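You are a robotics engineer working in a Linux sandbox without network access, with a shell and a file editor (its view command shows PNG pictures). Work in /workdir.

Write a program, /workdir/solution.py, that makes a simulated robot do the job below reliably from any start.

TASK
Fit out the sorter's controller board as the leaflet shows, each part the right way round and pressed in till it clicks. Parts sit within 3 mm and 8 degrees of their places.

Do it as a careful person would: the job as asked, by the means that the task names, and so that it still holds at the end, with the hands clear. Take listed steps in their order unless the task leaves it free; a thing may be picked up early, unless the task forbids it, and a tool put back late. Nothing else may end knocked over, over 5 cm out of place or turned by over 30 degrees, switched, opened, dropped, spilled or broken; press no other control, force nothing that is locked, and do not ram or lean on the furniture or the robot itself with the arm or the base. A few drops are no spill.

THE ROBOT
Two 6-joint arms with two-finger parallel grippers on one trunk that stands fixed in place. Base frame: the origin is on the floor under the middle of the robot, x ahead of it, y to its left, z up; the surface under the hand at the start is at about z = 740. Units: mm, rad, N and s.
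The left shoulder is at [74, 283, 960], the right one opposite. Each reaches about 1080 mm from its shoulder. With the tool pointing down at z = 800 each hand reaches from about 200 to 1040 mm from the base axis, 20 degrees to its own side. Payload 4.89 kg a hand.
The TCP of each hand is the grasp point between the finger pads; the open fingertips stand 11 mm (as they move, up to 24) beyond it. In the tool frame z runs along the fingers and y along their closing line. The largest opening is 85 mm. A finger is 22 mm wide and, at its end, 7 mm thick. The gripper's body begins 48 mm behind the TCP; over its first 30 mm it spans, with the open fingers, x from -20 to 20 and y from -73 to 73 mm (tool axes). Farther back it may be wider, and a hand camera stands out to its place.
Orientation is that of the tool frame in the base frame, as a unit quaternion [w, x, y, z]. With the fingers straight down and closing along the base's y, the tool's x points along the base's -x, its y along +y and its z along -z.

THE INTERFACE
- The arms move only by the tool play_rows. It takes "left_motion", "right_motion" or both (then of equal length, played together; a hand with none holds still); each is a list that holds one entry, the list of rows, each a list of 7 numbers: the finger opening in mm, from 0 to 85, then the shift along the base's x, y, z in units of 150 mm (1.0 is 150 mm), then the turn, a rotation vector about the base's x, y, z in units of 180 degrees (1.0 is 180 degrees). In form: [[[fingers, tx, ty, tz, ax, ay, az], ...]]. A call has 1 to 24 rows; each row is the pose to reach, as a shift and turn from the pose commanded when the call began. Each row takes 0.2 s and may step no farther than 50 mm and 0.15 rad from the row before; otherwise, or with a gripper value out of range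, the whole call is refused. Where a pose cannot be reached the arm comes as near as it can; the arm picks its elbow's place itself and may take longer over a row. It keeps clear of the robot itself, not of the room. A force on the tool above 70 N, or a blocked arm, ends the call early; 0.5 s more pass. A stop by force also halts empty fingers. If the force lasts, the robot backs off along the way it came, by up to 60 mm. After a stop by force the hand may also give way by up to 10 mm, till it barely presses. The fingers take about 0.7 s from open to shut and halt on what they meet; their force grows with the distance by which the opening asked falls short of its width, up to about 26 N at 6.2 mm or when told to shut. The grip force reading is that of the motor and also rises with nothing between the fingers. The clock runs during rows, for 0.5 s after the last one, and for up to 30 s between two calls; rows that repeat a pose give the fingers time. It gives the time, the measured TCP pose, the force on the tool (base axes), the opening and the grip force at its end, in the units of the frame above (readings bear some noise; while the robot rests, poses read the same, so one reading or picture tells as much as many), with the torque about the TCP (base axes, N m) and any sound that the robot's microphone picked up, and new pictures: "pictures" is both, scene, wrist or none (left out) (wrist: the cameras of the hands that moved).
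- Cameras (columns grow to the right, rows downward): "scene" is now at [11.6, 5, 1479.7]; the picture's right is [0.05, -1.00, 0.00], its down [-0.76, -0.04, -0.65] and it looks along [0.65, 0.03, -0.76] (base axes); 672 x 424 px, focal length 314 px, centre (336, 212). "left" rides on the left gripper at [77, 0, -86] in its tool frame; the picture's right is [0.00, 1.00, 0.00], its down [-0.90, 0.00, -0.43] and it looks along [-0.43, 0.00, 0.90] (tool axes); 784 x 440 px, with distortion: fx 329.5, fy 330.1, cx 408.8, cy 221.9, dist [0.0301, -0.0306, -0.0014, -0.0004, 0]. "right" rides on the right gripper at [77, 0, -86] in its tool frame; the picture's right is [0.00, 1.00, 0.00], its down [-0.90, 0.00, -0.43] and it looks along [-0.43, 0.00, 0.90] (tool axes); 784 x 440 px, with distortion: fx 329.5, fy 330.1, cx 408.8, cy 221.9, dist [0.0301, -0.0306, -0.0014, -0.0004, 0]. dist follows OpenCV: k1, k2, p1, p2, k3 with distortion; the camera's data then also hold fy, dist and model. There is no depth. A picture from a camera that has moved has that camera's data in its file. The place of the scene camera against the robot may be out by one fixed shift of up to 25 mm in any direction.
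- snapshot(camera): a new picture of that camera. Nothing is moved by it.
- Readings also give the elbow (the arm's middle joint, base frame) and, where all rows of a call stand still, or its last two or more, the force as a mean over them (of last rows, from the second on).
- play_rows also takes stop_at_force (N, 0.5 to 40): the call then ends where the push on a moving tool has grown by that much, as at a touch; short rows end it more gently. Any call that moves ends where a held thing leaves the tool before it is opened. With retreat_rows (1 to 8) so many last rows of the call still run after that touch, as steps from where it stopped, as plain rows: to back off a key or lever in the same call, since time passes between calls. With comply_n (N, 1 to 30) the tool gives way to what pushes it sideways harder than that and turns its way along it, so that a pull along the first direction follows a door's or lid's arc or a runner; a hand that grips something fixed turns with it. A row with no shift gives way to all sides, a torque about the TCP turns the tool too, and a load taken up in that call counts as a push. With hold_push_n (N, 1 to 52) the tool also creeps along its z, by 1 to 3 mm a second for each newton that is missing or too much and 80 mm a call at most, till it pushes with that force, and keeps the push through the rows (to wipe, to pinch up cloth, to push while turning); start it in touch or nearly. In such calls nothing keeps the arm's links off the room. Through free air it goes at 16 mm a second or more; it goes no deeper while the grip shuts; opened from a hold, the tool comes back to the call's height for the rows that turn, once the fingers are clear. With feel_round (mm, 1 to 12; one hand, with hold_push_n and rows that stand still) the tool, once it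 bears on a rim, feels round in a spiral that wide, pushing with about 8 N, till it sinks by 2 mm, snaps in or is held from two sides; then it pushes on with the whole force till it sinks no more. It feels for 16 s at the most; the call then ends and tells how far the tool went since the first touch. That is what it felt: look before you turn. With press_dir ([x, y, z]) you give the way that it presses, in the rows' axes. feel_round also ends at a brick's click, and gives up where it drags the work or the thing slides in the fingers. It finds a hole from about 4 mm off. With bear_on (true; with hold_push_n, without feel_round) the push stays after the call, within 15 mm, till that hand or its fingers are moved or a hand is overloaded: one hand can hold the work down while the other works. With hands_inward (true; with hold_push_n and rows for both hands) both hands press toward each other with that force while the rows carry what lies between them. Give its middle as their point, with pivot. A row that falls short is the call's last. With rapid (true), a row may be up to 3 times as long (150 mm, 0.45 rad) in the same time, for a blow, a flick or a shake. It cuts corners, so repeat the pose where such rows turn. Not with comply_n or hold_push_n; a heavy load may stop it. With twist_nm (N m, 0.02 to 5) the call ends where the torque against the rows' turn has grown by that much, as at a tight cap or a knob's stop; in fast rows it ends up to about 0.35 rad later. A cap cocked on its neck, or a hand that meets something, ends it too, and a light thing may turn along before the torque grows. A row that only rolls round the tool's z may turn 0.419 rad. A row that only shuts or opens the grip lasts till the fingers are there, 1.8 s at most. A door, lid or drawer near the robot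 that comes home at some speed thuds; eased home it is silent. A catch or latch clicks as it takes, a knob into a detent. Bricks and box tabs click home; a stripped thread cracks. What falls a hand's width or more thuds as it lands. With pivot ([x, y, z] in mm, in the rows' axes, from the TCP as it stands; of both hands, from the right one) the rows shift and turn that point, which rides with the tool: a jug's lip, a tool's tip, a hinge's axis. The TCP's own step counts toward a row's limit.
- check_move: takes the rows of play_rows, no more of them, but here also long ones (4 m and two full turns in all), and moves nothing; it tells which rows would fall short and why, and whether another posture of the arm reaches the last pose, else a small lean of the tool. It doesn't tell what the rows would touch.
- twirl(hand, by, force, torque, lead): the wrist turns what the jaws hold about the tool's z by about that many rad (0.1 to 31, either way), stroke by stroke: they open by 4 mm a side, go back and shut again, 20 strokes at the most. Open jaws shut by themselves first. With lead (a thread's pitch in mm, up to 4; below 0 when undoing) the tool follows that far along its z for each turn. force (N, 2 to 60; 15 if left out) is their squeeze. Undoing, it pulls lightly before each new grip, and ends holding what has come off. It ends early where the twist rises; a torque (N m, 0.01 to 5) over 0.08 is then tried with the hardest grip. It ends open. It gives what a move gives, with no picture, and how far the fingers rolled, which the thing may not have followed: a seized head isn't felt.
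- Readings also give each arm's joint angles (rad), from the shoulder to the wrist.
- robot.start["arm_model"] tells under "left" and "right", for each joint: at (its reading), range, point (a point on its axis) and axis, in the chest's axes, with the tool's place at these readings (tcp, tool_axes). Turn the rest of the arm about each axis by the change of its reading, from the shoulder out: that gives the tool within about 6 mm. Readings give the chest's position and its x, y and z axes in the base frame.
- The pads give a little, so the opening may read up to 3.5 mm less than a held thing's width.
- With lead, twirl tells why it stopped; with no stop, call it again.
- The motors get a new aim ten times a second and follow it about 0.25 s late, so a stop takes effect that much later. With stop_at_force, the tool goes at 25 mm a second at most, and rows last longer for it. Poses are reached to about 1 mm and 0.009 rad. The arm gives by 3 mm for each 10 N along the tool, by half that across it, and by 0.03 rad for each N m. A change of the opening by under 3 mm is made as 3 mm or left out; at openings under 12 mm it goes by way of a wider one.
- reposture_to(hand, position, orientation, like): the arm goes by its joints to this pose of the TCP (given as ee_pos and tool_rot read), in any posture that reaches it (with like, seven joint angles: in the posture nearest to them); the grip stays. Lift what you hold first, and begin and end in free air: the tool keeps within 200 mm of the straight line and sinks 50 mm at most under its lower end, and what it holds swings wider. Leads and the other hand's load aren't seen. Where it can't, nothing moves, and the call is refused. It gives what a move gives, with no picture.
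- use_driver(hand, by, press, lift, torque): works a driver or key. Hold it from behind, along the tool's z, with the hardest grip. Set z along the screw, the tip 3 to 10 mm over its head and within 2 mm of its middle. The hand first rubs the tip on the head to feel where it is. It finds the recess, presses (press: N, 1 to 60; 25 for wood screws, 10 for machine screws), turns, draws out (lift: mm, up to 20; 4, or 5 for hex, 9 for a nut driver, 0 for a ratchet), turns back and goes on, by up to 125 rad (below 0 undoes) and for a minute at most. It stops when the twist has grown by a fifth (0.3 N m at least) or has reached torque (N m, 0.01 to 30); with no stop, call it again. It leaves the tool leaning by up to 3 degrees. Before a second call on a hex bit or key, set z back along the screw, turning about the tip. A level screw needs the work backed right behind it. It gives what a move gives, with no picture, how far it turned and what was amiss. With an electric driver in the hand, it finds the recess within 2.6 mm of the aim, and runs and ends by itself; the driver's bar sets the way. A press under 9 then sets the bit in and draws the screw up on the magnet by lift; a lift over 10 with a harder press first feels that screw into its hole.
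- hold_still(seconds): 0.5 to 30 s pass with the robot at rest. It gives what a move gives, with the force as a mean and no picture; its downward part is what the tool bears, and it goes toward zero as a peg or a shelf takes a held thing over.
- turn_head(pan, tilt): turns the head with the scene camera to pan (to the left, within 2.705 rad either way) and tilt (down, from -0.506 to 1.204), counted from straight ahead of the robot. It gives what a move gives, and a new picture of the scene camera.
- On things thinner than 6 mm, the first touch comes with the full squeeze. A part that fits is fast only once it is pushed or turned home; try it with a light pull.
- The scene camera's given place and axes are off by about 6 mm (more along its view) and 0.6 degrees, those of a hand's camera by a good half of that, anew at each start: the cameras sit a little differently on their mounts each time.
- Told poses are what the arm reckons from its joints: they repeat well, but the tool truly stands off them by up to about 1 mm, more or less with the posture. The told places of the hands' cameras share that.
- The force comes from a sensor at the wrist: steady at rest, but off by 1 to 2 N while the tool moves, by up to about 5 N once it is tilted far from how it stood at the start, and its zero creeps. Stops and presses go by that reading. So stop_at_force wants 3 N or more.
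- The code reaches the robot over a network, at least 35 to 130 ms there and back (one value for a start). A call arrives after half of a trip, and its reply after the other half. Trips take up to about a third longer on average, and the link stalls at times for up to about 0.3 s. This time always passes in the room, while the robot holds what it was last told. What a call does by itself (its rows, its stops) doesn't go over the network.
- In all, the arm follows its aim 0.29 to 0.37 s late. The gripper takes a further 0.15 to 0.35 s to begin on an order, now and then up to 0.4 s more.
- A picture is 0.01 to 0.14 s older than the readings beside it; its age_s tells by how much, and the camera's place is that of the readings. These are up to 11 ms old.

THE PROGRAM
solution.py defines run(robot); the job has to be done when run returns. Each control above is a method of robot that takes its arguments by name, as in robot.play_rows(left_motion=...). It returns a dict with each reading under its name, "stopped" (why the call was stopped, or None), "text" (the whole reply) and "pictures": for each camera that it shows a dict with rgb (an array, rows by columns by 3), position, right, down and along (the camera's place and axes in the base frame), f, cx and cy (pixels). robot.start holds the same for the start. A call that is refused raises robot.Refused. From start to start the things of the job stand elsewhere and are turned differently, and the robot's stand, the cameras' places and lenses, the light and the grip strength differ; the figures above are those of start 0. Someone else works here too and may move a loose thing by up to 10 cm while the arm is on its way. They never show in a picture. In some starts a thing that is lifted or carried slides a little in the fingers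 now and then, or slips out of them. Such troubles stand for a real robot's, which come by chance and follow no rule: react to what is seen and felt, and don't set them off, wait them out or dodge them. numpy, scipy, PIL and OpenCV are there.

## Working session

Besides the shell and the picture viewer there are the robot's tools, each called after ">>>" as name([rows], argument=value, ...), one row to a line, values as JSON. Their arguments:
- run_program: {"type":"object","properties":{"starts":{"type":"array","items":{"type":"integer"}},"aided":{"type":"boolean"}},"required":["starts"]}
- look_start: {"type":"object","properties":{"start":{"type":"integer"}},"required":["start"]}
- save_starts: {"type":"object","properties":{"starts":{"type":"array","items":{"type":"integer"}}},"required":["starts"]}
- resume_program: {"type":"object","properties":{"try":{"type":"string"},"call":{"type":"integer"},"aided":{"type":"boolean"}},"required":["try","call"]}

Start 0 reads:
clock: 0.0
left_ee_pos: [611.1, 339.9, 1039.6]
left_tool_rot: [-0.001, 0.0, 1.0, 0.0]
left_ft_force: [0.0, 0.0, 0.0]
left_torque: [0.0, 0.0, 0.0]
left_width: 85.2
left_grip_force: 0.1
left_joint angles: [-0.098, 0.145, 0.0, 1.681, 1.824, 1.571, -0.098]
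left_elbow: [122.2, 419.0, 1380.9]
right_ee_pos: [704.8, -245.4, 989.5]
right_tool_rot: [0.0, 0.0, 1.0, 0.0]
right_ft_force: [0.0, 0.0, 0.0]
right_torque: [0.0, 0.0, 0.0]
right_width: 85.2
right_grip_force: 0.0
right_joint angles: [0.063, 0.436, 0.0, 1.429, 1.866, 1.571, 0.063]
right_elbow: [239.1, -402.0, 1345.0]
chest position: [0.1, -0.1, 960.0]
chest axes: [[1.0, 0.0, 0.0], [0.0, 1.0, 0.0], [0.0, 0.0, 1.0]]
head pan, tilt: [0.051, 0.86]
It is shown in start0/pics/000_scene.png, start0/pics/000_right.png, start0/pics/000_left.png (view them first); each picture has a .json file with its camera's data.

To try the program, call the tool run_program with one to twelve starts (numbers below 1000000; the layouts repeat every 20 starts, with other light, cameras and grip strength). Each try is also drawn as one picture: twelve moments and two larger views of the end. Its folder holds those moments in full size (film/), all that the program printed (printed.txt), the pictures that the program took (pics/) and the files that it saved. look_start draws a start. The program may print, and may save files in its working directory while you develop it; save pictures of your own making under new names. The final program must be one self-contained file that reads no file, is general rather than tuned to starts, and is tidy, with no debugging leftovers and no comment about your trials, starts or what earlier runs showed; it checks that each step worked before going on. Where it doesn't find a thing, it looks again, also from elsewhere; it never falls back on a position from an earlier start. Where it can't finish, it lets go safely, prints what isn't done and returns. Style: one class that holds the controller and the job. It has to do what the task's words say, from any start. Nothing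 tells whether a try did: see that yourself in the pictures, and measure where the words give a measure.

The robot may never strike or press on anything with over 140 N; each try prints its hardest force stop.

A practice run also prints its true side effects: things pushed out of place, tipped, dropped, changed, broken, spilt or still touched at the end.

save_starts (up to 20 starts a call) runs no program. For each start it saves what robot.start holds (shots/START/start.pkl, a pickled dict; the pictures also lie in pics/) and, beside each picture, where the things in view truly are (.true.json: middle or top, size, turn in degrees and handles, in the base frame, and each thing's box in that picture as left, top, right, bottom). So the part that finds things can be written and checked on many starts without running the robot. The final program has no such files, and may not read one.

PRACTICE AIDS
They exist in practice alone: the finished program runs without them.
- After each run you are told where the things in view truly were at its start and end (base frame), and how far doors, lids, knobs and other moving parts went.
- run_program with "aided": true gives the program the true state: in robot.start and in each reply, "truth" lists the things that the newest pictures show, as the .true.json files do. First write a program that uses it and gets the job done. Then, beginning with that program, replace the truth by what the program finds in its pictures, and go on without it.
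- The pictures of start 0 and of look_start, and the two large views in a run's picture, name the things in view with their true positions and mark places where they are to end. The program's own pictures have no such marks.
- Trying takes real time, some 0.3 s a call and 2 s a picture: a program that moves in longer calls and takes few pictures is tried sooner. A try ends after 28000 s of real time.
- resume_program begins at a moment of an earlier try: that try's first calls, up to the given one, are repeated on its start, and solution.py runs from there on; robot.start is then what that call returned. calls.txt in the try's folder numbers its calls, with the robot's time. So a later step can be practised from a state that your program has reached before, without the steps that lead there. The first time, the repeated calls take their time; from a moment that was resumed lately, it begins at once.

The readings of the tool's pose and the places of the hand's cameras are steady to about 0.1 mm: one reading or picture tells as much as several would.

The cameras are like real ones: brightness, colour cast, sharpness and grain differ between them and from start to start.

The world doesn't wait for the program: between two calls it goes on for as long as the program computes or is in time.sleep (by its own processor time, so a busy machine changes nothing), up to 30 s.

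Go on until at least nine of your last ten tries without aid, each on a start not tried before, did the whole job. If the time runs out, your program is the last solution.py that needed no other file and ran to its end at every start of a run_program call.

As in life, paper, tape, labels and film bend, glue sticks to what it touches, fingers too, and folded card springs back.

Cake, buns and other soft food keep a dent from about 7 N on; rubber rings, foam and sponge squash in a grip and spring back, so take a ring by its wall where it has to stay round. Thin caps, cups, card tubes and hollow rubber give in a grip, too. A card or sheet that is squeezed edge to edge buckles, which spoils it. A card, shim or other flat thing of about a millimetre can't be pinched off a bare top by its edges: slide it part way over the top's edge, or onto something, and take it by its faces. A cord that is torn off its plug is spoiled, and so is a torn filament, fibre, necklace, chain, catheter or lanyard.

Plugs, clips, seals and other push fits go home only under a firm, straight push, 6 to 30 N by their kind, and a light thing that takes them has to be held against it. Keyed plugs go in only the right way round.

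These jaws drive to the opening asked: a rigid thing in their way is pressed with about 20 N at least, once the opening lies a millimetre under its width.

```bash
cd /workdir; ls -laR . | head -50; cat start0/pics/*.json; nproc; free -g; python -V
```

```text
.:
total 16
drwxr-xr-x  4 agent agent 4096 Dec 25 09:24 .
drwxr-xr-x 22 root  root  4096 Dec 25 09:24 ..
drwxr-xr-x  2 agent agent 4096 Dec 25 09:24 pics
drwxr-xr-x  3 agent agent 4096 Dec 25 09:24 start0

./pics:
total 8
drwxr-xr-x 2 agent agent 4096 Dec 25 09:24 .
drwxr-xr-x 4 agent agent 4096 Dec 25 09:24 ..

./start0:
total 12
drwxr-xr-x 3 agent agent 4096 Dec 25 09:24 .
drwxr-xr-x 4 agent agent 4096 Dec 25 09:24 ..
drwxr-xr-x 2 agent agent 4096 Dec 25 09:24 pics

./start0/pics:
total 1320
drwxr-xr-x 2 agent agent   4096 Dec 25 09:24 .
drwxr-xr-x 3 agent agent   4096 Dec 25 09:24 ..
-rw-r--r-- 1 agent agent    272 Jan  1  1970 000_left.json
-rw-r--r-- 1 agent agent 420532 Jan  1  1970 000_left.png
-rw-r--r-- 1 agent agent    274 Jan  1  1970 000_right.json
-rw-r--r-- 1 agent agent 493598 Jan  1  1970 000_right.png
-rw-r--r-- 1 agent agent    193 Jan  1  1970 000_scene.json
-rw-r--r-- 1 agent agent 411375 Jan  1  1970 000_scene.png
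{"position": [534.0, 340.0, 1124.6], "right": [0.0004, 1.0, 0.0012], "down": [0.9026, -0.0008, 0.4303], "along": [0.4303, 0.001, -0.9026], "f": 329.5, "cx": 408.8, "cy": 221.9, "fy": 330.1, "dist": [0.0301, -0.0306, -0.0014, -0.0004, 0], "model": "radial", "age_s": 0.024}{"position": [627.6, -243.4, 1076.7], "right": [0.0004, 1.0, 0.0003], "down": [0.9022, -0.0005, 0.4313], "along": [0.4313, 0.0001, -0.9022], "f": 329.5, "cx": 408.8, "cy": 221.9, "fy": 330.1, "dist": [0.0301, -0.0306, -0.0014, -0.0004, 0], "model": "radial", "age_s": 0.036}{"position": [11.6, 5.0, 1479.7], "right": [0.0513, -0.9987, 0.0], "down": [-0.7567, -0.0389, -0.6527], "along": [0.6518, 0.0335, -0.7577], "f": 313.6, "cx": 336.0, "cy": 212.0, "age_s": 0.044}2
               total        used        free      shared  buff/cache   available
Mem:               3           0           3           0           0           3
Swap:              0           0           0
Python 3.13.15
```

View /workdir/start0/pics/000_scene.png

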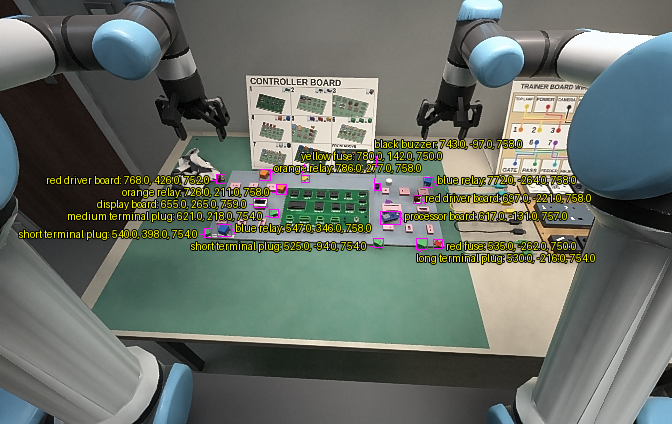

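View /workdir/start0/pics/000_right.png

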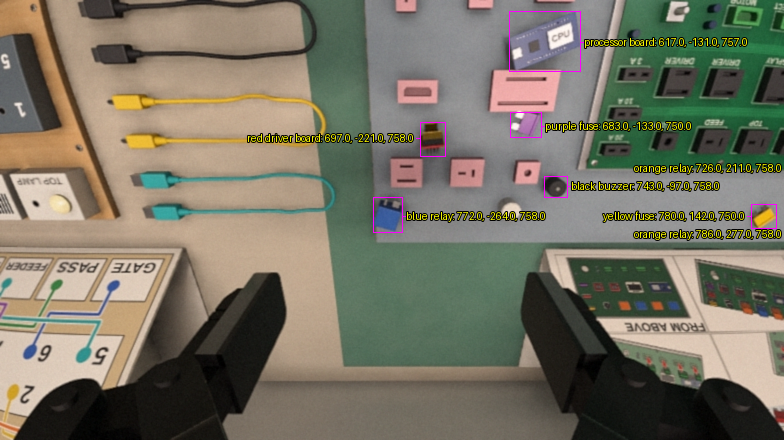

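View /workdir/start0/pics/000_left.png

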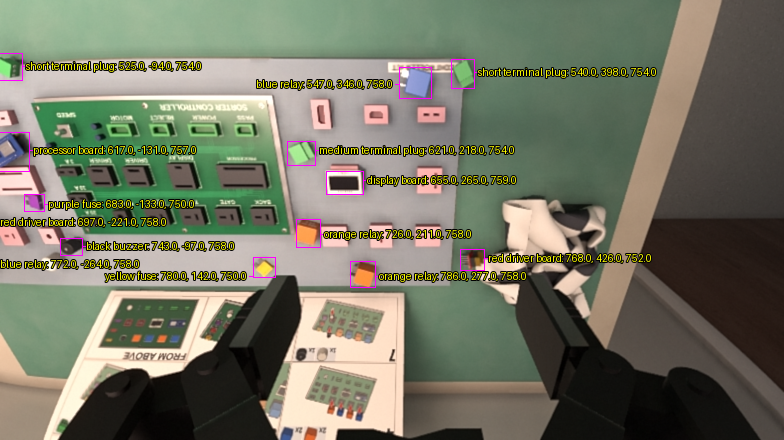

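>>> save_starts(starts=[0,1,2,3,4,5,6,7,8,9,10,11,12,13,14,15,16,17,18,19])

```text
shots/0: start.pkl, pics/000_scene.true.json, pics/000_right.true.json, pics/000_left.true.json
shots/1: start.pkl, pics/000_scene.true.json, pics/000_right.true.json, pics/000_left.true.json
shots/2: start.pkl, pics/000_scene.true.json, pics/000_right.true.json, pics/000_left.true.json
shots/3: start.pkl, pics/000_scene.true.json, pics/000_right.true.json, pics/000_left.true.json
shots/4: start.pkl, pics/000_scene.true.json, pics/000_right.true.json, pics/000_left.true.json
shots/5: start.pkl, pics/000_scene.true.json, pics/000_right.true.json, pics/000_left.true.json
shots/6: start.pkl, pics/000_scene.true.json, pics/000_right.true.json, pics/000_left.true.json
shots/7: start.pkl, pics/000_scene.true.json, pics/000_right.true.json, pics/000_left.true.json
shots/8: start.pkl, pics/000_scene.true.json, pics/000_right.true.json, pics/000_left.true.json
shots/9: start.pkl, pics/000_scene.true.json, pics/000_right.true.json, pics/000_left.true.json
shots/10: start.pkl, pics/000_scene.true.json, pics/000_right.true.json, pics/000_left.true.json
shots/11: start.pkl, pics/000_scene.true.json, pics/000_right.true.json, pics/000_left.true.json
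shots/12: start.pkl, pics/000_scene.true.json, pics/000_right.true.json, pics/000_left.true.json
shots/13: start.pkl, pics/000_scene.true.json, pics/000_right.true.json, pics/000_left.true.json
shots/14: start.pkl, pics/000_scene.true.json, pics/000_right.true.json, pics/000_left.true.json
shots/15: start.pkl, pics/000_scene.true.json, pics/000_right.true.json, pics/000_left.true.json
shots/16: start.pkl, pics/000_scene.true.json, pics/000_right.true.json, pics/000_left.true.json
shots/17: start.pkl, pics/000_scene.true.json, pics/000_right.true.json, pics/000_left.true.json
shots/18: start.pkl, pics/000_scene.true.json, pics/000_right.true.json, pics/000_left.true.json
shots/19: start.pkl, pics/000_scene.true.json, pics/000_right.true.json, pics/000_left.true.json
```

>>> look_start(start=1)

```text
clock: 0.0
left_ee_pos: [676.6, 260.9, 1027.4]
left_tool_rot: [0.0, -0.002, 1.0, 0.0]
left_ft_force: [0.0, 0.0, 0.0]
left_torque: [0.0, 0.0, 0.0]
left_width: 85.2
left_grip_force: 0.1
left_joint angles: [0.04, 0.34, 0.0, 1.466, 1.805, 1.571, 0.044]
left_elbow: [200.8, 406.9, 1361.0]
right_ee_pos: [682.8, -295.6, 1035.6]
right_tool_rot: [0.0, -0.001, 1.0, 0.0]
right_ft_force: [0.0, 0.0, 0.0]
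right_torque: [0.0, 0.0, 0.0]
right_width: 85.2
right_grip_force: 0.0
right_joint angles: [-0.016, 0.33, 0.0, 1.457, 1.787, 1.571, -0.017]
right_elbow: [198.0, -415.0, 1361.9]
chest position: [-0.0, 0.0, 960.0]
chest axes: [[1.0, 0.0004, 0.0], [-0.0004, 1.0, 0.0], [0.0, 0.0, 1.0]]
head pan, tilt: [0.024, 0.878]
pictures: runs/002_start1/pics/000_scene.png, runs/002_start1/pics/000_right.png, runs/002_start1/pics/000_left.png
```

```bash
cd /workdir; cat shots/0/pics/000_scene.true.json; echo; cat shots/0/pics/000_left.true.json; echo; ls -R shots/0 runs; python -c "
import pickle
d=pickle.load(open('shots/0/start.pkl','rb'))
for k,v in d.items():
    if k=='pictures':
        for c,p in v.items(): print(c,{a:(b if a!='rgb' else b.shape) for a,b in p.items()})
    else: print(k,v)
"; pip list 2>/dev/null
```

```text
{"time_s": 0.0, "things": [{"name": "blue relay", "centre": [547.0, 346.0, 758.0], "size": [24.0, 20.0, 30.0], "yaw": 166.0, "tilt": 90, "foot_top_z": [748.0, 768.0], "box": [217, 224, 231, 236]}, {"name": "orange relay", "centre": [786.0, 277.0, 758.0], "size": [24.0, 20.0, 30.0], "yaw": 162.0, "tilt": 90, "foot_top_z": [748.0, 768.0], "box": [259, 169, 270, 180]}, {"name": "blue relay", "centre": [772.0, -264.0, 758.0], "size": [24.0, 20.0, 30.0], "yaw": 72.0, "tilt": 90, "foot_top_z": [748.0, 768.0], "box": [423, 177, 433, 187]}, {"name": "orange relay", "centre": [726.0, 211.0, 758.0], "size": [24.0, 20.0, 30.0], "yaw": -107.0, "tilt": 90, "foot_top_z": [748.0, 768.0], "box": [276, 184, 286, 194]}, {"name": "yellow fuse", "centre": [780.0, 142.0, 750.0], "size": [20.0, 6.0, 22.0], "yaw": 133.0, "tilt": 86, "foot_top_z": [747.0, 754.0], "box": [301, 175, 309, 182]}, {"name": "red fuse", "centre": [535.0, -262.0, 750.0], "size": [20.0, 6.0, 22.0], "yaw": -121.0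, "tilt": 86, "foot_top_z": [747.0, 754.0], "box": [433, 239, 442, 248]}, {"name": "purple fuse", "centre": [683.0, -133.0, 750.0], "size": [20.0, 6.0, 22.0], "yaw": 165.0, "tilt": 86, "foot_top_z": [747.0, 754.0]}, {"name": "red driver board", "centre": [768.0, 426.0, 752.0], "size": [22.0, 20.0, 28.0], "yaw": -169.0, "tilt": 115, "foot_top_z": [735.0, 768.0], "box": [216, 174, 225, 183]}, {"name": "red driver board", "centre": [697.0, -221.0, 758.0], "size": [22.0, 20.0, 28.0], "yaw": 95.0, "tilt": 112, "foot_top_z": [743.0, 772.0], "box": [413, 195, 421, 203]}, {"name": "processor board", "centre": [617.0, -131.0, 757.0], "size": [54.0, 26.0, 19.0], "yaw": 110.0, "tilt": 0, "foot_top_z": [748.0, 767.0], "box": [380, 211, 400, 224]}, {"name": "display board", "centre": [655.0, 265.0, 759.0], "size": [40.0, 29.0, 18.0], "yaw": -90.0, "tilt": 0, "foot_top_z": [749.0, 768.0], "box": [253, 198, 267, 207]}, {"name": "short terminal plug", "centre": [540.0, 398.0, 754.0], "size": [15.0, 13.0, 23.0], "yaw": -60.0, "tilt": 90, "foot_top_z": [748.0, 761.0], "box": [204, 228, 211, 237]}, {"name": "long terminal plug", "centre": [530.0, -216.0, 754.0], "size": [25.0, 13.0, 23.0], "yaw": -116.0, "tilt": 90, "foot_top_z": [748.0, 761.0], "box": [416, 238, 427, 249]}, {"name": "short terminal plug", "centre": [525.0, -94.0, 754.0], "size": [15.0, 13.0, 23.0], "yaw": 152.0, "tilt": 90, "foot_top_z": [748.0, 761.0], "box": [373, 238, 383, 247]}, {"name": "medium terminal plug", "centre": [621.0, 218.0, 754.0], "size": [20.0, 13.0, 23.0], "yaw": 22.0, "tilt": 90, "foot_top_z": [748.0, 761.0], "box": [269, 209, 278, 217]}, {"name": "black buzzer", "centre": [743.0, -97.0, 758.0], "size": [18.0, 18.0, 20.0], "yaw": 5.0, "tilt": 0, "foot_top_z": [748.0, 768.0], "box": [374, 183, 380, 190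]}]}
{"time_s": 0.0, "things": [{"name": "blue relay", "centre": [547.0, 346.0, 758.0], "size": [24.0, 20.0, 30.0], "yaw": 166.0, "tilt": 90, "foot_top_z": [748.0, 768.0], "box": [399, 67, 431, 98]}, {"name": "orange relay", "centre": [786.0, 277.0, 758.0], "size": [24.0, 20.0, 30.0], "yaw": 162.0, "tilt": 90, "foot_top_z": [748.0, 768.0], "box": [350, 261, 375, 287]}, {"name": "blue relay", "centre": [772.0, -264.0, 758.0], "size": [24.0, 20.0, 30.0], "yaw": 72.0, "tilt": 90, "foot_top_z": [748.0, 768.0], "box": [-32, 250, -5, 277]}, {"name": "orange relay", "centre": [726.0, 211.0, 758.0], "size": [24.0, 20.0, 30.0], "yaw": -107.0, "tilt": 90, "foot_top_z": [748.0, 768.0], "box": [296, 219, 320, 247]}, {"name": "yellow fuse", "centre": [780.0, 142.0, 750.0], "size": [20.0, 6.0, 22.0], "yaw": 133.0, "tilt": 86, "foot_top_z": [747.0, 754.0], "box": [253, 257, 275, 277]}, {"name": "red fuse", "centre": [535.0, -262.0, 750.0], "size": [20.0, 6.0, 22.0], "yaw": -121.0, "tilt": 86, "foot_top_z": [747.0, 754.0]}, {"name": "purple fuse", "centre": [683.0, -133.0, 750.0], "size": [20.0, 6.0, 22.0], "yaw": 165.0, "tilt": 86, "foot_top_z": [747.0, 754.0], "box": [24, 194, 44, 211]}, {"name": "red driver board", "centre": [768.0, 426.0, 752.0], "size": [22.0, 20.0, 28.0], "yaw": -169.0, "tilt": 115, "foot_top_z": [735.0, 768.0], "box": [460, 249, 484, 270]}, {"name": "red driver board", "centre": [697.0, -221.0, 758.0], "size": [22.0, 20.0, 28.0], "yaw": 95.0, "tilt": 112, "foot_top_z": [743.0, 772.0], "box": [-36, 201, -7, 224]}, {"name": "processor board", "centre": [617.0, -131.0, 757.0], "size": [54.0, 26.0, 19.0], "yaw": 110.0, "tilt": 0, "foot_top_z": [748.0, 767.0], "box": [-18, 132, 29, 171]}, {"name": "display board", "centre": [655.0, 265.0, 759.0], "size": [40.0, 29.0,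 18.0], "yaw": -90.0, "tilt": 0, "foot_top_z": [749.0, 768.0], "box": [326, 171, 363, 194]}, {"name": "short terminal plug", "centre": [540.0, 398.0, 754.0], "size": [15.0, 13.0, 23.0], "yaw": -60.0, "tilt": 90, "foot_top_z": [748.0, 761.0], "box": [451, 59, 474, 88]}, {"name": "long terminal plug", "centre": [530.0, -216.0, 754.0], "size": [25.0, 13.0, 23.0], "yaw": -116.0, "tilt": 90, "foot_top_z": [748.0, 761.0]}, {"name": "short terminal plug", "centre": [525.0, -94.0, 754.0], "size": [15.0, 13.0, 23.0], "yaw": 152.0, "tilt": 90, "foot_top_z": [748.0, 761.0], "box": [-5, 53, 22, 80]}, {"name": "medium terminal plug", "centre": [621.0, 218.0, 754.0], "size": [20.0, 13.0, 23.0], "yaw": 22.0, "tilt": 90, "foot_top_z": [748.0, 761.0], "box": [287, 141, 315, 165]}, {"name": "black buzzer", "centre": [743.0, -97.0, 758.0], "size": [18.0, 18.0, 20.0], "yaw": 5.0, "tilt": 0, "foot_top_z": [748.0, 768.0], "box": [60, 238, 82, 255]}]}
runs:
002_start1

runs/002_start1:
pics

runs/002_start1/pics:
000_left.json
000_left.png
000_right.json
000_right.png
000_scene.json
000_scene.png

shots/0:
pics
start.pkl

shots/0/pics:
000_left.json
000_left.png
000_left.true.json
000_right.json
000_right.png
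000_right.true.json
000_scene.json
000_scene.png
000_scene.true.json
stopped None
text clock: 0.0
left_ee_pos: [611.1, 339.9, 1039.6]
left_tool_rot: [-0.001, 0.0, 1.0, 0.0]
left_ft_force: [0.0, 0.0, 0.0]
left_torque: [0.0, 0.0, 0.0]
left_width: 85.2
left_grip_force: 0.1
left_joint angles: [-0.098, 0.145, 0.0, 1.681, 1.824, 1.571, -0.098]
left_elbow: [122.2, 419.0, 1380.9]
right_ee_pos: [704.8, -245.4, 989.5]
right_tool_rot: [0.0, 0.0, 1.0, 0.0]
right_ft_force: [0.0, 0.0, 0.0]
right_torque: [0.0, 0.0, 0.0]
right_width: 85.2
right_grip_force: 0.0
right_joint angles: [0.063, 0.436, 0.0, 1.429, 1.866, 1.571, 0.063]
right_elbow: [239.1, -402.0, 1345.0]
chest position: [0.1, -0.1, 960.0]
chest axes: [[1.0, 0.0, 0.0], [0.0, 1.0, 0.0], [0.0, 0.0, 1.0]]
head pan, tilt: [0.051, 0.86]
clock 0.0
left_ee_pos [611.1, 339.9, 1039.6]
left_tool_rot [-0.001, 0.0, 1.0, 0.0]
left_ft_force [0.0, 0.0, 0.0]
left_torque [0.0, 0.0, 0.0]
left_width 85.2
left_grip_force 0.1
left_joint angles [-0.098, 0.145, 0.0, 1.681, 1.824, 1.571, -0.098]
left_elbow [122.2, 419.0, 1380.9]
right_ee_pos [704.8, -245.4, 989.5]
right_tool_rot [0.0, 0.0, 1.0, 0.0]
right_ft_force [0.0, 0.0, 0.0]
right_torque [0.0, 0.0, 0.0]
right_width 85.2
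right_grip_force 0.0
right_joint angles [0.063, 0.436, 0.0, 1.429, 1.866, 1.571, 0.063]
right_elbow [239.1, -402.0, 1345.0]
chest position [0.1, -0.1, 960.0]
chest axes [[1.0, 0.0, 0.0], [0.0, 1.0, 0.0], [0.0, 0.0, 1.0]]
head pan, tilt [0.051, 0.86]
scene {'position': array([  11.6,    5. , 1479.7]), 'right': array([ 0.0513, -0.9987,  0.    ]), 'down': array([-0.7567, -0.0389, -0.6527]), 'along': array([ 0.6518,  0.0335, -0.7577]), 'f': 313.6, 'cx': 336.0, 'cy': 212.0, 'age_s': 0.044, 'rgb': (424, 672, 3)}
right {'position': array([ 627.6, -243.4, 1076.7]), 'right': array([4.e-04, 1.e+00, 3.e-04]), 'down': array([ 9.022e-01, -5.000e-04,  4.313e-01]), 'along': array([ 4.313e-01,  1.000e-04, -9.022e-01]), 'f': 329.5, 'cx': 408.8, 'cy': 221.9, 'fy': 330.1, 'dist': array([ 0.0301, -0.0306, -0.0014, -0.0004,  0.    ]), 'model': 'radial', 'age_s': 0.036, 'rgb': (440, 784, 3)}
left {'position': array([ 534. ,  340. , 1124.6]), 'right': array([4.0e-04, 1.0e+00, 1.2e-03]), 'down': array([ 9.026e-01, -8.000e-04,  4.303e-01]), 'along': array([ 0.4303,  0.001 , -0.9026]), 'f': 329.5, 'cx': 408.8, 'cy': 221.9, 'fy': 330.1, 'dist': array([ 0.0301, -0.0306, -0.0014, -0.0004,  0.    ]), 'model': 'radial', 'age_s': 0.024, 'rgb': (440, 784, 3)}
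arm_model {'left': {'at': [-0.09861, 0.14486, 0.0, 1.68075, 1.82474, 1.57167, -0.09826], 'range': [[-2.96706, 2.96706], [-1.65806, 1.95477], [0.0, 0.0], [0.03491, 2.86234], [-1.15192, 4.76475], [-2.96706, 2.96706], [-3.05433, 3.05433]], 'point': [[60.0, 420.0, 0.0], [73.6, 282.7, 0.0], [73.6, 282.7, 0.0], [121.8, 419.1, 420.5], [499.3, 456.4, 321.8], [511.8, 330.0, 321.8], [611.2, 340.0, 221.7]], 'axis': [[0.0, 0.0, -1.0], [-0.0984, 0.9951, 0.0], [0.0, 0.0, 0.0], [-0.0984, 0.9951, 0.0], [0.0984, -0.9951, 0.0], [0.9951, 0.0984, -0.0009], [0.001, -0.0007, 1.0]], 'slides': [False, False, False, False, False, False, False], 'tcp': [611.0, 340.1, 79.6], 'tool_axes': [[-1.0, -0.0003, 0.001], [-0.0003, 1.0, 0.0007], [-0.001, 0.0007, -1.0]]}, 'right': {'at': [0.06283, 0.43563, 0.0, 1.42942, 1.86523, 1.5708, 0.06248], 'range': [[-2.96706, 2.96706], [-1.65806, 1.95477], [0.0, 0.0], [0.03491, 2.86234], [-1.15192, 4.76475], [-2.96706, 2.96706], [-3.05433, 3.05433]], 'point': [[60.0, -420.0, 0.0], [51.3, -282.3, 0.0], [51.3, -282.3, 0.0], [238.6, -401.8, 385.3], [613.0, -378.2, 271.6], [605.0, -251.5, 271.6], [704.8, -245.2, 171.6]], 'axis': [[0.0, 0.0, 1.0], [-0.0628, 0.998, 0.0], [0.0, 0.0, 0.0], [-0.0628, 0.998, 0.0], [0.0628, -0.998, 0.0], [-0.998, -0.0628, -0.0001], [0.0001, -0.0001, -1.0]], 'slides': [False, False, False, False, False, False, False], 'tcp': [704.8, -245.2, 29.6], 'tool_axes': [[-1.0, -0.0002, -0.0001], [-0.0002, 1.0, -0.0001], [0.0001, -0.0001, -1.0]]}}
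```

View /workdir/runs/002_start1/pics/000_scene.png

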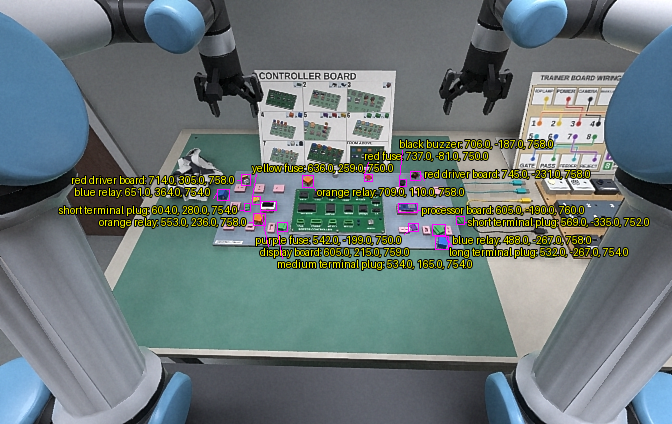

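```bash
cd /workdir; cat > tab.py <<'E'
import json,glob,collections
D=collections.defaultdict(list)
for s in range(20):
    seen={}
    for c in ['scene','left','right']:
        for t in json.load(open(f'shots/{s}/pics/000_{c}.true.json'))['things']:
            seen[(t['name'],tuple(t['centre']))]=t
    print(s,len(seen))
    for t in seen.values(): D[t['name']].append((s,t['centre'],t['yaw'],t['tilt'],t['foot_top_z'],t['size'],{k:v for k,v in t.items() if k not in('name','centre','yaw','tilt','foot_top_z','size','box')}))
for n,v in D.items():
    print(n,len(v),v[0][5])
    for x in v: print('   ',x[0],x[1],x[2],x[3],x[4],x[6] or '')
E
python tab.py
```

```text
0 16
1 16
2 16
3 16
4 16
5 16
6 16
7 16
8 16
9 16
10 16
11 16
12 16
13 16
14 16
15 16
16 16
17 16
18 16
19 16
blue relay 40 [24.0, 20.0, 30.0]
    0 [547.0, 346.0, 758.0] 166.0 90 [748.0, 768.0] 
    0 [772.0, -264.0, 758.0] 72.0 90 [748.0, 768.0] 
    1 [651.0, 364.0, 754.0] 87.0 90 [740.0, 767.0] 
    1 [488.0, -267.0, 758.0] -14.0 90 [748.0, 768.0] 
    2 [551.0, 423.0, 752.0] -87.0 90 [740.0, 764.0] 
    2 [767.0, -237.0, 758.0] 127.0 90 [748.0, 768.0] 
    3 [730.0, 280.0, 758.0] -151.0 90 [748.0, 768.0] 
    3 [489.0, -122.0, 758.0] -52.0 90 [748.0, 768.0] 
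    4 [653.0, 473.0, 750.0] -138.0 90 [740.0, 760.0] 
    4 [737.0, -289.0, 754.0] -110.0 105 [740.0, 767.0] 
    5 [566.0, 240.0, 758.0] 153.0 90 [748.0, 768.0] 
    5 [644.0, -238.0, 758.0] 57.0 90 [748.0, 768.0] 
    6 [840.0, 129.0, 758.0] -18.0 90 [748.0, 768.0] 
    6 [691.0, -341.0, 756.0] 27.0 117 [740.0, 772.0] 
    7 [581.0, 234.0, 758.0] -106.0 90 [748.0, 768.0] 
    7 [808.0, -363.0, 758.0] -164.0 90 [748.0, 768.0] 
    8 [832.0, 218.0, 754.0] -45.0 79 [739.0, 768.0] 
    8 [651.0, -444.0, 754.0] -66.0 90 [740.0, 767.0] 
    9 [624.0, 276.0, 758.0] -10.0 90 [748.0, 768.0] 
    9 [571.0, -326.0, 760.0] -168.0 97 [748.0, 772.0] 
    10 [646.0, 353.0, 758.0] 151.0 114 [740.0, 776.0] 
    10 [523.0, -385.0, 750.0] -100.0 90 [740.0, 760.0] 
    11 [771.0, 360.0, 754.0] 61.0 90 [740.0, 768.0] 
    11 [657.0, -355.0, 750.0] 52.0 90 [740.0, 760.0] 
    12 [558.0, 332.0, 750.0] 105.0 90 [740.0, 760.0] 
    12 [812.0, -260.0, 758.0] 153.0 90 [748.0, 768.0] 
    13 [772.0, 338.0, 758.0] 60.0 90 [748.0, 768.0] 
    13 [788.0, -40.0, 758.0] -131.0 90 [748.0, 768.0] 
    14 [615.0, 412.0, 750.0] 10.0 90 [740.0, 760.0] 
    14 [881.0, -235.0, 753.0] -106.0 62 [737.0, 768.0] 
    15 [495.0, 313.0, 758.0] 61.0 90 [748.0, 768.0] 
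    15 [511.0, -339.0, 755.0] 84.0 90 [740.0, 769.0] 
    16 [752.0, 332.0, 758.0] 19.0 90 [748.0, 768.0] 
    16 [742.0, -21.0, 758.0] 67.0 90 [748.0, 768.0] 
    17 [604.0, 275.0, 758.0] 111.0 90 [748.0, 768.0] 
    17 [707.0, -258.0, 758.0] 158.0 90 [748.0, 768.0] 
    18 [785.0, 330.0, 758.0] 81.0 90 [748.0, 768.0] 
    18 [534.0, -139.0, 758.0] 84.0 90 [748.0, 768.0] 
    19 [491.0, 236.0, 758.0] 162.0 90 [748.0, 768.0] 
    19 [485.0, -212.0, 758.0] -109.0 90 [748.0, 768.0] 
orange relay 40 [24.0, 20.0, 30.0]
    0 [786.0, 277.0, 758.0] 162.0 90 [748.0, 768.0] 
    0 [726.0, 211.0, 758.0] -107.0 90 [748.0, 768.0] 
    1 [553.0, 236.0, 758.0] 76.0 90 [748.0, 768.0] 
    1 [709.0, 110.0, 758.0] 51.0 90 [748.0, 768.0] 
    2 [603.0, 374.0, 758.0] -165.0 90 [748.0, 768.0] 
    2 [758.0, 98.0, 758.0] -99.0 90 [748.0, 768.0] 
    3 [509.0, 399.0, 758.0] -174.0 90 [748.0, 768.0] 
    3 [719.0, 215.0, 758.0] 139.0 90 [748.0, 768.0] 
    4 [592.0, 474.0, 750.0] 36.0 90 [740.0, 760.0] 
    4 [758.0, 206.0, 758.0] 134.0 90 [748.0, 768.0] 
    5 [694.0, 348.0, 758.0] -17.0 90 [748.0, 768.0] 
    5 [713.0, 88.0, 758.0] 89.0 90 [748.0, 768.0] 
    6 [776.0, 362.0, 755.0] 165.0 113 [740.0, 770.0] 
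    6 [809.0, 190.0, 758.0] 120.0 92 [748.0, 769.0] 
    7 [642.0, 343.0, 750.0] 30.0 90 [740.0, 760.0] 
    7 [766.0, 98.0, 758.0] -178.0 90 [748.0, 768.0] 
    8 [592.0, 271.0, 752.0] 68.0 90 [740.0, 764.0] 
    8 [702.0, 84.0, 758.0] -9.0 90 [748.0, 768.0] 
    9 [721.0, 175.0, 764.0] 92.0 29 [745.0, 783.0] 
    9 [730.0, 146.0, 766.0] -88.0 0 [751.0, 781.0] 
    10 [491.0, 323.0, 758.0] -9.0 90 [748.0, 768.0] 
    10 [722.0, 130.0, 758.0] 2.0 90 [748.0, 768.0] 
    11 [742.0, 136.0, 758.0] -106.0 90 [748.0, 768.0] 
    11 [680.0, 195.0, 766.0] -90.0 0 [751.0, 781.0] 
    12 [622.0, 261.0, 758.0] -44.0 90 [748.0, 768.0] 
    12 [706.0, 125.0, 760.0] -89.0 98 [748.0, 772.0] 
    13 [618.0, 322.0, 758.0] -157.0 90 [748.0, 768.0] 
    13 [730.0, 245.0, 766.0] -90.0 0 [751.0, 781.0] 
    14 [678.0, 372.0, 750.0] -148.0 90 [740.0, 760.0] 
    14 [817.0, 65.0, 758.0] 35.0 90 [748.0, 768.0] 
    15 [501.0, 244.0, 758.0] 77.0 90 [748.0, 768.0] 
    15 [720.0, 99.0, 758.0] 35.0 90 [748.0, 768.0] 
    16 [605.0, 413.0, 753.0] -15.0 50 [736.0, 770.0] 
    16 [652.0, 232.0, 758.0] -10.0 90 [748.0, 768.0] 
    17 [534.0, 220.0, 758.0] 177.0 90 [748.0, 768.0] 
    17 [722.0, 56.0, 758.0] 179.0 90 [748.0, 768.0] 
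    18 [796.0, 175.0, 758.0] 66.0 90 [748.0, 768.0] 
    18 [771.0, 121.0, 758.0] -28.0 90 [748.0, 768.0] 
    19 [611.0, 357.0, 756.0] 134.0 104 [740.0, 772.0] 
    19 [723.0, 119.0, 758.0] -64.0 90 [748.0, 768.0] 
yellow fuse 20 [20.0, 6.0, 22.0]
    0 [780.0, 142.0, 750.0] 133.0 86 [747.0, 754.0] 
    1 [636.0, 259.0, 750.0] 121.0 86 [747.0, 754.0] 
    2 [627.0, 359.0, 750.0] -78.0 86 [747.0, 754.0] 
    3 [556.0, 443.0, 750.0] 73.0 86 [747.0, 754.0] 
    4 [796.0, 421.0, 750.0] -70.0 86 [747.0, 754.0] 
    5 [606.0, 249.0, 750.0] 50.0 86 [747.0, 754.0] 
    6 [748.0, 309.0, 750.0] -15.0 86 [747.0, 754.0] 
    7 [606.0, 283.0, 750.0] -5.0 86 [747.0, 754.0] 
    8 [529.0, 210.0, 750.0] -21.0 86 [747.0, 754.0] 
    9 [548.0, 150.0, 750.0] -91.0 86 [747.0, 754.0] 
    10 [548.0, 420.0, 742.0] -120.0 86 [739.0, 746.0] 
    11 [724.0, 293.0, 750.0] -144.0 86 [747.0, 754.0] 
    12 [680.0, 329.0, 742.0] 75.0 86 [739.0, 746.0] 
    13 [617.0, 465.0, 742.0] 46.0 86 [739.0, 746.0] 
    14 [839.0, 297.0, 750.0] -174.0 86 [747.0, 754.0] 
    15 [730.0, 256.0, 750.0] -117.0 86 [747.0, 754.0] 
    16 [495.0, 250.0, 750.0] 169.0 86 [747.0, 754.0] 
    17 [500.0, 337.0, 750.0] -30.0 86 [747.0, 754.0] 
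    18 [695.0, 315.0, 750.0] 100.0 86 [747.0, 754.0] 
    19 [731.0, 187.0, 750.0] 174.0 86 [747.0, 754.0] 
red fuse 20 [20.0, 6.0, 22.0]
    0 [535.0, -262.0, 750.0] -121.0 86 [747.0, 754.0] 
    1 [737.0, -81.0, 750.0] 43.0 86 [747.0, 754.0] 
    2 [553.0, -276.0, 750.0] 10.0 90 [747.0, 753.0] 
    3 [716.0, -189.0, 750.0] -118.0 86 [747.0, 754.0] 
    4 [785.0, -34.0, 750.0] 94.0 86 [747.0, 754.0] 
    5 [544.0, -389.0, 745.0] 36.0 95 [740.0, 750.0] 
    6 [593.0, -379.0, 746.0] 101.0 103 [740.0, 752.0] 
    7 [518.0, -365.0, 747.0] 16.0 81 [738.0, 756.0] 
    8 [796.0, -205.0, 750.0] 23.0 86 [747.0, 754.0] 
    9 [529.0, -344.0, 750.0] -130.0 86 [747.0, 754.0] 
    10 [727.0, -78.0, 750.0] -171.0 86 [747.0, 754.0] 
    11 [502.0, -222.0, 750.0] -153.0 86 [747.0, 754.0] 
    12 [530.0, -258.0, 750.0] -125.0 86 [747.0, 754.0] 
    13 [551.0, -321.0, 744.0] 92.0 94 [740.0, 748.0] 
    14 [689.0, -255.0, 750.0] 25.0 86 [747.0, 754.0] 
    15 [573.0, -303.0, 750.0] -19.0 86 [747.0, 754.0] 
    16 [406.0, -288.0, 742.0] 140.0 86 [739.0, 746.0] 
    17 [824.0, -259.0, 742.0] -93.0 86 [739.0, 746.0] 
    18 [537.0, -85.0, 750.0] 120.0 86 [747.0, 754.0] 
    19 [590.0, -397.0, 742.0] -152.0 86 [739.0, 746.0] 
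purple fuse 20 [20.0, 6.0, 22.0]
    0 [683.0, -133.0, 750.0] 165.0 86 [747.0, 754.0] 
    1 [542.0, -199.0, 750.0] 18.0 86 [747.0, 754.0] 
    2 [750.0, -146.0, 750.0] 37.0 86 [747.0, 754.0] 
    3 [530.0, -75.0, 762.0] -90.0 0 [751.0, 773.0] 
    4 [609.0, -58.0, 750.0] -93.0 86 [747.0, 754.0] 
    5 [620.0, -192.0, 763.0] 37.0 5 [752.0, 775.0] 
    6 [630.0, -175.0, 762.0] -90.0 0 [751.0, 773.0] 
    7 [596.0, -204.0, 750.0] -174.0 86 [747.0, 754.0] 
    8 [699.0, -264.0, 750.0] -131.0 86 [747.0, 754.0] 
    9 [620.0, -214.0, 750.0] -84.0 86 [747.0, 754.0] 
    10 [708.0, -190.0, 750.0] -119.0 86 [747.0, 754.0] 
    11 [646.0, -143.0, 750.0] -169.0 86 [747.0, 754.0] 
    12 [602.0, -247.0, 750.0] -77.0 86 [747.0, 754.0] 
    13 [580.0, -125.0, 762.0] -90.0 0 [751.0, 773.0] 
    14 [810.0, -86.0, 750.0] -178.0 86 [747.0, 754.0] 
    15 [553.0, -184.0, 750.0] 3.0 86 [747.0, 754.0] 
    16 [530.0, -125.0, 762.0] -90.0 0 [751.0, 773.0] 
    17 [637.0, -201.0, 750.0] 124.0 86 [747.0, 754.0] 
    18 [613.0, -135.0, 750.0] 156.0 86 [747.0, 754.0] 
    19 [551.0, -170.0, 750.0] -86.0 86 [747.0, 754.0] 
red driver board 40 [22.0, 20.0, 28.0]
    0 [768.0, 426.0, 752.0] -169.0 115 [735.0, 768.0] 
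    0 [697.0, -221.0, 758.0] 95.0 112 [743.0, 772.0] 
    1 [714.0, 305.0, 758.0] -61.0 112 [743.0, 772.0] 
    1 [745.0, -231.0, 758.0] 25.0 112 [743.0, 772.0] 
    2 [629.0, 447.0, 750.0] 167.0 112 [735.0, 764.0] 
    2 [747.0, -316.0, 750.0] 60.0 95 [739.0, 761.0] 
    3 [751.0, 463.0, 751.0] -179.0 117 [736.0, 766.0] 
    3 [654.0, -188.0, 758.0] 179.0 112 [743.0, 772.0] 
    4 [579.0, 330.0, 758.0] -93.0 112 [743.0, 772.0] 
    4 [746.0, -167.0, 758.0] -77.0 112 [743.0, 772.0] 
    5 [700.0, 221.0, 758.0] 95.0 112 [743.0, 772.0] 
    5 [698.0, -270.0, 758.0] -96.0 112 [743.0, 772.0] 
    6 [607.0, 322.0, 758.0] 37.0 112 [743.0, 772.0] 
    6 [863.0, -346.0, 750.0] 174.0 112 [735.0, 764.0] 
    7 [673.0, 217.0, 758.0] -38.0 112 [743.0, 772.0] 
    7 [756.0, -356.0, 758.0] -3.0 112 [743.0, 772.0] 
    8 [653.0, 301.0, 750.0] -161.0 112 [735.0, 764.0] 
    8 [765.0, -469.0, 753.0] -116.0 116 [735.0, 771.0] 
    9 [725.0, 310.0, 754.0] 169.0 118 [734.0, 773.0] 
    9 [774.0, -349.0, 758.0] -146.0 112 [743.0, 772.0] 
    10 [601.0, 367.0, 750.0] 115.0 112 [735.0, 764.0] 
    10 [745.0, -217.0, 758.0] 180.0 112 [743.0, 772.0] 
    11 [651.0, 269.0, 758.0] 126.0 112 [743.0, 772.0] 
    11 [697.0, -353.0, 750.0] -104.0 112 [735.0, 764.0] 
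    12 [763.0, 324.0, 750.0] -140.0 112 [735.0, 764.0] 
    12 [801.0, -390.0, 752.0] -25.0 117 [735.0, 770.0] 
    13 [773.0, 389.0, 758.0] 26.0 112 [743.0, 772.0] 
    13 [777.0, -320.0, 750.0] 155.0 113 [735.0, 765.0] 
    14 [594.0, 332.0, 758.0] -28.0 112 [743.0, 772.0] 
    14 [824.0, -203.0, 758.0] 176.0 112 [743.0, 772.0] 
    15 [549.0, 295.0, 758.0] 101.0 112 [743.0, 772.0] 
    15 [720.0, -370.0, 753.0] -13.0 128 [736.0, 769.0] 
    16 [562.0, 354.0, 758.0] 26.0 112 [743.0, 772.0] 
    16 [712.0, -227.0, 758.0] -22.0 112 [743.0, 772.0] 
    17 [596.0, 412.0, 750.0] -179.0 112 [735.0, 764.0] 
    17 [719.0, -205.0, 758.0] 156.0 112 [743.0, 772.0] 
    18 [766.0, 376.0, 758.0] 61.0 112 [743.0, 772.0] 
    18 [709.0, -291.0, 752.0] 0.0 123 [736.0, 768.0] 
    19 [550.0, 322.0, 758.0] 0.0 112 [743.0, 772.0] 
    19 [751.0, -345.0, 750.0] 172.0 110 [736.0, 764.0] 
processor board 20 [54.0, 26.0, 19.0]
    0 [617.0, -131.0, 757.0] 110.0 0 [748.0, 767.0] 
    1 [605.0, -190.0, 760.0] -90.0 0 [751.0, 770.0] 
    2 [655.0, -140.0, 760.0] -90.0 0 [751.0, 770.0] 
    3 [605.0, -90.0, 760.0] -90.0 0 [751.0, 770.0] 
    4 [655.0, -90.0, 760.0] -90.0 0 [751.0, 770.0] 
    5 [570.0, -166.0, 757.0] 90.0 0 [748.0, 767.0] 
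    6 [705.0, -189.0, 760.0] -90.0 0 [751.0, 770.0] 
    7 [655.0, -239.0, 760.0] -90.0 0 [751.0, 770.0] 
    8 [655.0, -289.0, 760.0] -90.0 0 [751.0, 770.0] 
    9 [655.0, -239.0, 760.0] -90.0 0 [751.0, 770.0] 
    10 [605.0, -190.0, 760.0] -90.0 0 [751.0, 770.0] 
    11 [605.0, -190.0, 760.0] -90.0 0 [751.0, 770.0] 
    12 [655.0, -239.0, 760.0] -90.0 0 [751.0, 770.0] 
    13 [655.0, -139.0, 760.0] -90.0 0 [751.0, 770.0] 
    14 [705.0, -189.0, 760.0] -90.0 0 [751.0, 770.0] 
    15 [605.0, -190.0, 760.0] -90.0 0 [751.0, 770.0] 
    16 [605.0, -140.0, 760.0] -90.0 0 [751.0, 770.0] 
    17 [605.0, -189.0, 760.0] -90.0 0 [751.0, 770.0] 
    18 [655.0, -140.0, 760.0] -90.0 0 [751.0, 770.0] 
    19 [605.0, -190.0, 760.0] -90.0 0 [751.0, 770.0] 
display board 20 [40.0, 29.0, 18.0]
    0 [655.0, 265.0, 759.0] -90.0 0 [749.0, 768.0] 
    1 [605.0, 215.0, 759.0] -90.0 0 [749.0, 768.0] 
    2 [655.0, 265.0, 759.0] -90.0 0 [749.0, 768.0] 
    3 [605.0, 315.0, 759.0] -90.0 0 [749.0, 768.0] 
    4 [643.0, 289.0, 757.0] -113.0 0 [748.0, 766.0] 
    5 [593.0, 178.0, 757.0] -12.0 0 [748.0, 766.0] 
    6 [705.0, 215.0, 759.0] -90.0 0 [749.0, 768.0] 
    7 [655.0, 165.0, 759.0] -90.0 0 [749.0, 768.0] 
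    8 [655.0, 115.0, 759.0] -90.0 0 [749.0, 768.0] 
    9 [655.0, 165.0, 759.0] -90.0 0 [749.0, 768.0] 
    10 [640.0, 205.0, 757.0] -136.0 0 [748.0, 766.0] 
    11 [587.0, 198.0, 757.0] -131.0 0 [748.0, 766.0] 
    12 [655.0, 165.0, 759.0] -90.0 0 [749.0, 768.0] 
    13 [655.0, 265.0, 759.0] -90.0 0 [749.0, 768.0] 
    14 [705.0, 215.0, 759.0] -90.0 0 [749.0, 768.0] 
    15 [652.0, 213.0, 757.0] 162.0 0 [748.0, 766.0] 
    16 [605.0, 265.0, 759.0] -90.0 0 [749.0, 768.0] 
    17 [605.0, 215.0, 759.0] -90.0 0 [749.0, 768.0] 
    18 [655.0, 265.0, 759.0] -90.0 0 [749.0, 768.0] 
    19 [605.0, 215.0, 759.0] -90.0 0 [749.0, 768.0] 
short terminal plug 40 [15.0, 13.0, 23.0]
    0 [540.0, 398.0, 754.0] -60.0 90 [748.0, 761.0] 
    0 [525.0, -94.0, 754.0] 152.0 90 [748.0, 761.0] 
    1 [604.0, 280.0, 754.0] 107.0 90 [748.0, 761.0] 
    1 [569.0, -335.0, 752.0] 37.0 112 [740.0, 765.0] 
    2 [565.0, 496.0, 746.0] 138.0 90 [740.0, 753.0] 
    2 [808.0, -321.0, 746.0] 48.0 90 [740.0, 753.0] 
    3 [682.0, 388.0, 754.0] -90.0 90 [748.0, 761.0] 
    3 [698.0, -242.0, 750.0] 113.0 90 [740.0, 760.0] 
    4 [546.0, 303.0, 754.0] -137.0 90 [748.0, 761.0] 
    4 [609.0, -164.0, 754.0] -46.0 90 [748.0, 761.0] 
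    5 [507.0, 319.0, 754.0] -61.0 90 [748.0, 761.0] 
    5 [740.0, -326.0, 754.0] -164.0 90 [748.0, 761.0] 
    6 [658.0, 361.0, 746.0] -111.0 90 [740.0, 753.0] 
    6 [817.0, -63.0, 754.0] 137.0 90 [748.0, 761.0] 
    7 [779.0, 141.0, 754.0] -9.0 90 [748.0, 761.0] 
    7 [798.0, -144.0, 754.0] 160.0 90 [748.0, 761.0] 
    8 [609.0, 178.0, 754.0] 125.0 90 [748.0, 761.0] 
    8 [512.0, -417.0, 748.0] 130.0 90 [740.0, 755.0] 
    9 [589.0, 343.0, 746.0] -82.0 90 [740.0, 753.0] 
    9 [784.0, -269.0, 754.0] -11.0 90 [748.0, 761.0] 
    10 [551.0, 341.0, 754.0] 74.0 90 [748.0, 761.0] 
    10 [764.0, -313.0, 754.0] -147.0 90 [748.0, 761.0] 
    11 [546.0, 356.0, 752.0] 180.0 124 [740.0, 764.0] 
    11 [569.0, -248.0, 754.0] -170.0 90 [748.0, 761.0] 
    12 [786.0, 168.0, 754.0] -123.0 90 [748.0, 761.0] 
    12 [813.0, -311.0, 754.0] -161.0 90 [748.0, 761.0] 
    13 [536.0, 372.0, 754.0] 51.0 90 [748.0, 761.0] 
    13 [799.0, 22.0, 754.0] -32.0 90 [748.0, 761.0] 
    14 [863.0, 343.0, 754.0] 28.0 90 [748.0, 761.0] 
    14 [836.0, -308.0, 754.0] -64.0 90 [748.0, 761.0] 
    15 [605.0, 358.0, 750.0] -7.0 49 [737.0, 763.0] 
    15 [550.0, -275.0, 754.0] -3.0 90 [748.0, 761.0] 
    16 [597.0, 333.0, 754.0] 98.0 90 [748.0, 761.0] 
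    16 [651.0, -189.0, 754.0] -1.0 90 [748.0, 761.0] 
    17 [550.0, 361.0, 749.0] -107.0 90 [740.0, 758.0] 
    17 [468.0, -317.0, 752.0] -128.0 109 [740.0, 763.0] 
    18 [558.0, 408.0, 749.0] 166.0 106 [740.0, 759.0] 
    18 [772.0, -184.0, 754.0] -91.0 90 [748.0, 761.0] 
    19 [700.0, 294.0, 756.0] -3.0 90 [748.0, 763.0] 
    19 [712.0, -219.0, 754.0] -4.0 90 [748.0, 761.0] 
long terminal plug 20 [25.0, 13.0, 23.0]
    0 [530.0, -216.0, 754.0] -116.0 90 [748.0, 761.0] 
    1 [532.0, -267.0, 754.0] 28.0 90 [748.0, 761.0] 
    2 [529.0, -141.0, 754.0] 63.0 90 [748.0, 761.0] 
    3 [752.0, 42.0, 754.0] -101.0 90 [748.0, 761.0] 
    4 [682.0, -284.0, 749.0] -19.0 94 [740.0, 758.0] 
    5 [741.0, -199.0, 754.0] -33.0 90 [748.0, 761.0] 
    6 [838.0, -215.0, 754.0] 166.0 90 [748.0, 761.0] 
    7 [769.0, -91.0, 754.0] -61.0 90 [748.0, 761.0] 
    8 [706.0, -484.0, 749.0] -150.0 90 [740.0, 759.0] 
    9 [769.0, -136.0, 754.0] 142.0 90 [748.0, 761.0] 
    10 [679.0, -381.0, 748.0] -166.0 90 [740.0, 757.0] 
    11 [826.0, -225.0, 746.0] 7.0 90 [740.0, 753.0] 
    12 [706.0, -322.0, 754.0] -139.0 90 [748.0, 761.0] 
    13 [659.0, -199.0, 754.0] -130.0 90 [748.0, 761.0] 
    14 [771.0, -365.0, 746.0] 153.0 90 [740.0, 753.0] 
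    15 [770.0, -317.0, 753.0] -15.0 83 [739.0, 766.0] 
    16 [726.0, -80.0, 754.0] 98.0 90 [748.0, 761.0] 
    17 [776.0, -322.0, 751.0] 1.0 90 [740.0, 762.0] 
    18 [729.0, -339.0, 748.0] 36.0 82 [739.0, 758.0] 
    19 [644.0, -228.0, 754.0] 96.0 90 [748.0, 761.0] 
medium terminal plug 20 [20.0, 13.0, 23.0]
    0 [621.0, 218.0, 754.0] 22.0 90 [748.0, 761.0] 
    1 [534.0, 165.0, 754.0] 171.0 90 [748.0, 761.0] 
    2 [600.0, 220.0, 754.0] -3.0 90 [748.0, 761.0] 
    3 [562.0, 295.0, 754.0] -140.0 90 [748.0, 761.0] 
    4 [580.0, 295.0, 762.0] 0.0 0 [751.0, 774.0] 
    5 [530.0, 195.0, 762.0] 0.0 0 [751.0, 774.0] 
    6 [664.0, 195.0, 754.0] -93.0 90 [748.0, 761.0] 
    7 [580.0, 145.0, 762.0] 0.0 0 [751.0, 774.0] 
    8 [580.0, 95.0, 762.0] 0.0 0 [751.0, 774.0] 
    9 [581.0, 122.0, 754.0] 7.0 90 [748.0, 761.0] 
    10 [548.0, 219.0, 754.0] -46.0 90 [748.0, 761.0] 
    11 [548.0, 169.0, 754.0] 92.0 90 [748.0, 761.0] 
    12 [592.0, 167.0, 754.0] -102.0 90 [748.0, 761.0] 
    13 [580.0, 245.0, 762.0] 0.0 0 [751.0, 774.0] 
    14 [633.0, 168.0, 754.0] 76.0 90 [748.0, 761.0] 
    15 [530.0, 195.0, 762.0] 0.0 0 [751.0, 774.0] 
    16 [530.0, 245.0, 762.0] 0.0 0 [751.0, 774.0] 
    17 [552.0, 167.0, 754.0] 166.0 90 [748.0, 761.0] 
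    18 [580.0, 245.0, 762.0] 0.0 0 [751.0, 774.0] 
    19 [565.0, 221.0, 754.0] 71.0 90 [748.0, 761.0] 
black buzzer 20 [18.0, 18.0, 20.0]
    0 [743.0, -97.0, 758.0] 5.0 0 [748.0, 768.0] 
    1 [706.0, -187.0, 758.0] -167.0 0 [748.0, 768.0] 
    2 [700.0, -100.0, 758.0] 123.0 0 [748.0, 768.0] 
    3 [707.0, -77.0, 758.0] -143.0 0 [748.0, 768.0] 
    4 [730.0, -75.0, 761.0] -90.0 0 [751.0, 771.0] 
    5 [708.0, -181.0, 757.0] -89.0 90 [746.0, 768.0] 
    6 [739.0, -165.0, 758.0] 0.0 0 [748.0, 768.0] 
    7 [730.0, -225.0, 761.0] -90.0 0 [751.0, 771.0] 
    8 [755.0, -131.0, 758.0] -1.0 0 [748.0, 768.0] 
    9 [712.0, -246.0, 758.0] 140.0 0 [748.0, 768.0] 
    10 [659.0, -189.0, 758.0] 14.0 0 [748.0, 768.0] 
    11 [557.0, -171.0, 758.0] 73.0 0 [748.0, 768.0] 
    12 [730.0, -225.0, 761.0] -90.0 0 [751.0, 771.0] 
    13 [696.0, -117.0, 758.0] -157.0 0 [748.0, 768.0] 
    14 [803.0, -153.0, 758.0] 9.0 0 [748.0, 768.0] 
    15 [555.0, -154.0, 758.0] 38.0 0 [748.0, 768.0] 
    16 [558.0, -132.0, 758.0] -143.0 0 [748.0, 768.0] 
    17 [686.0, -152.0, 758.0] 166.0 0 [748.0, 768.0] 
    18 [739.0, -105.0, 758.0] 178.0 0 [748.0, 768.0] 
    19 [703.0, -152.0, 758.0] 135.0 0 [748.0, 768.0] 
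```

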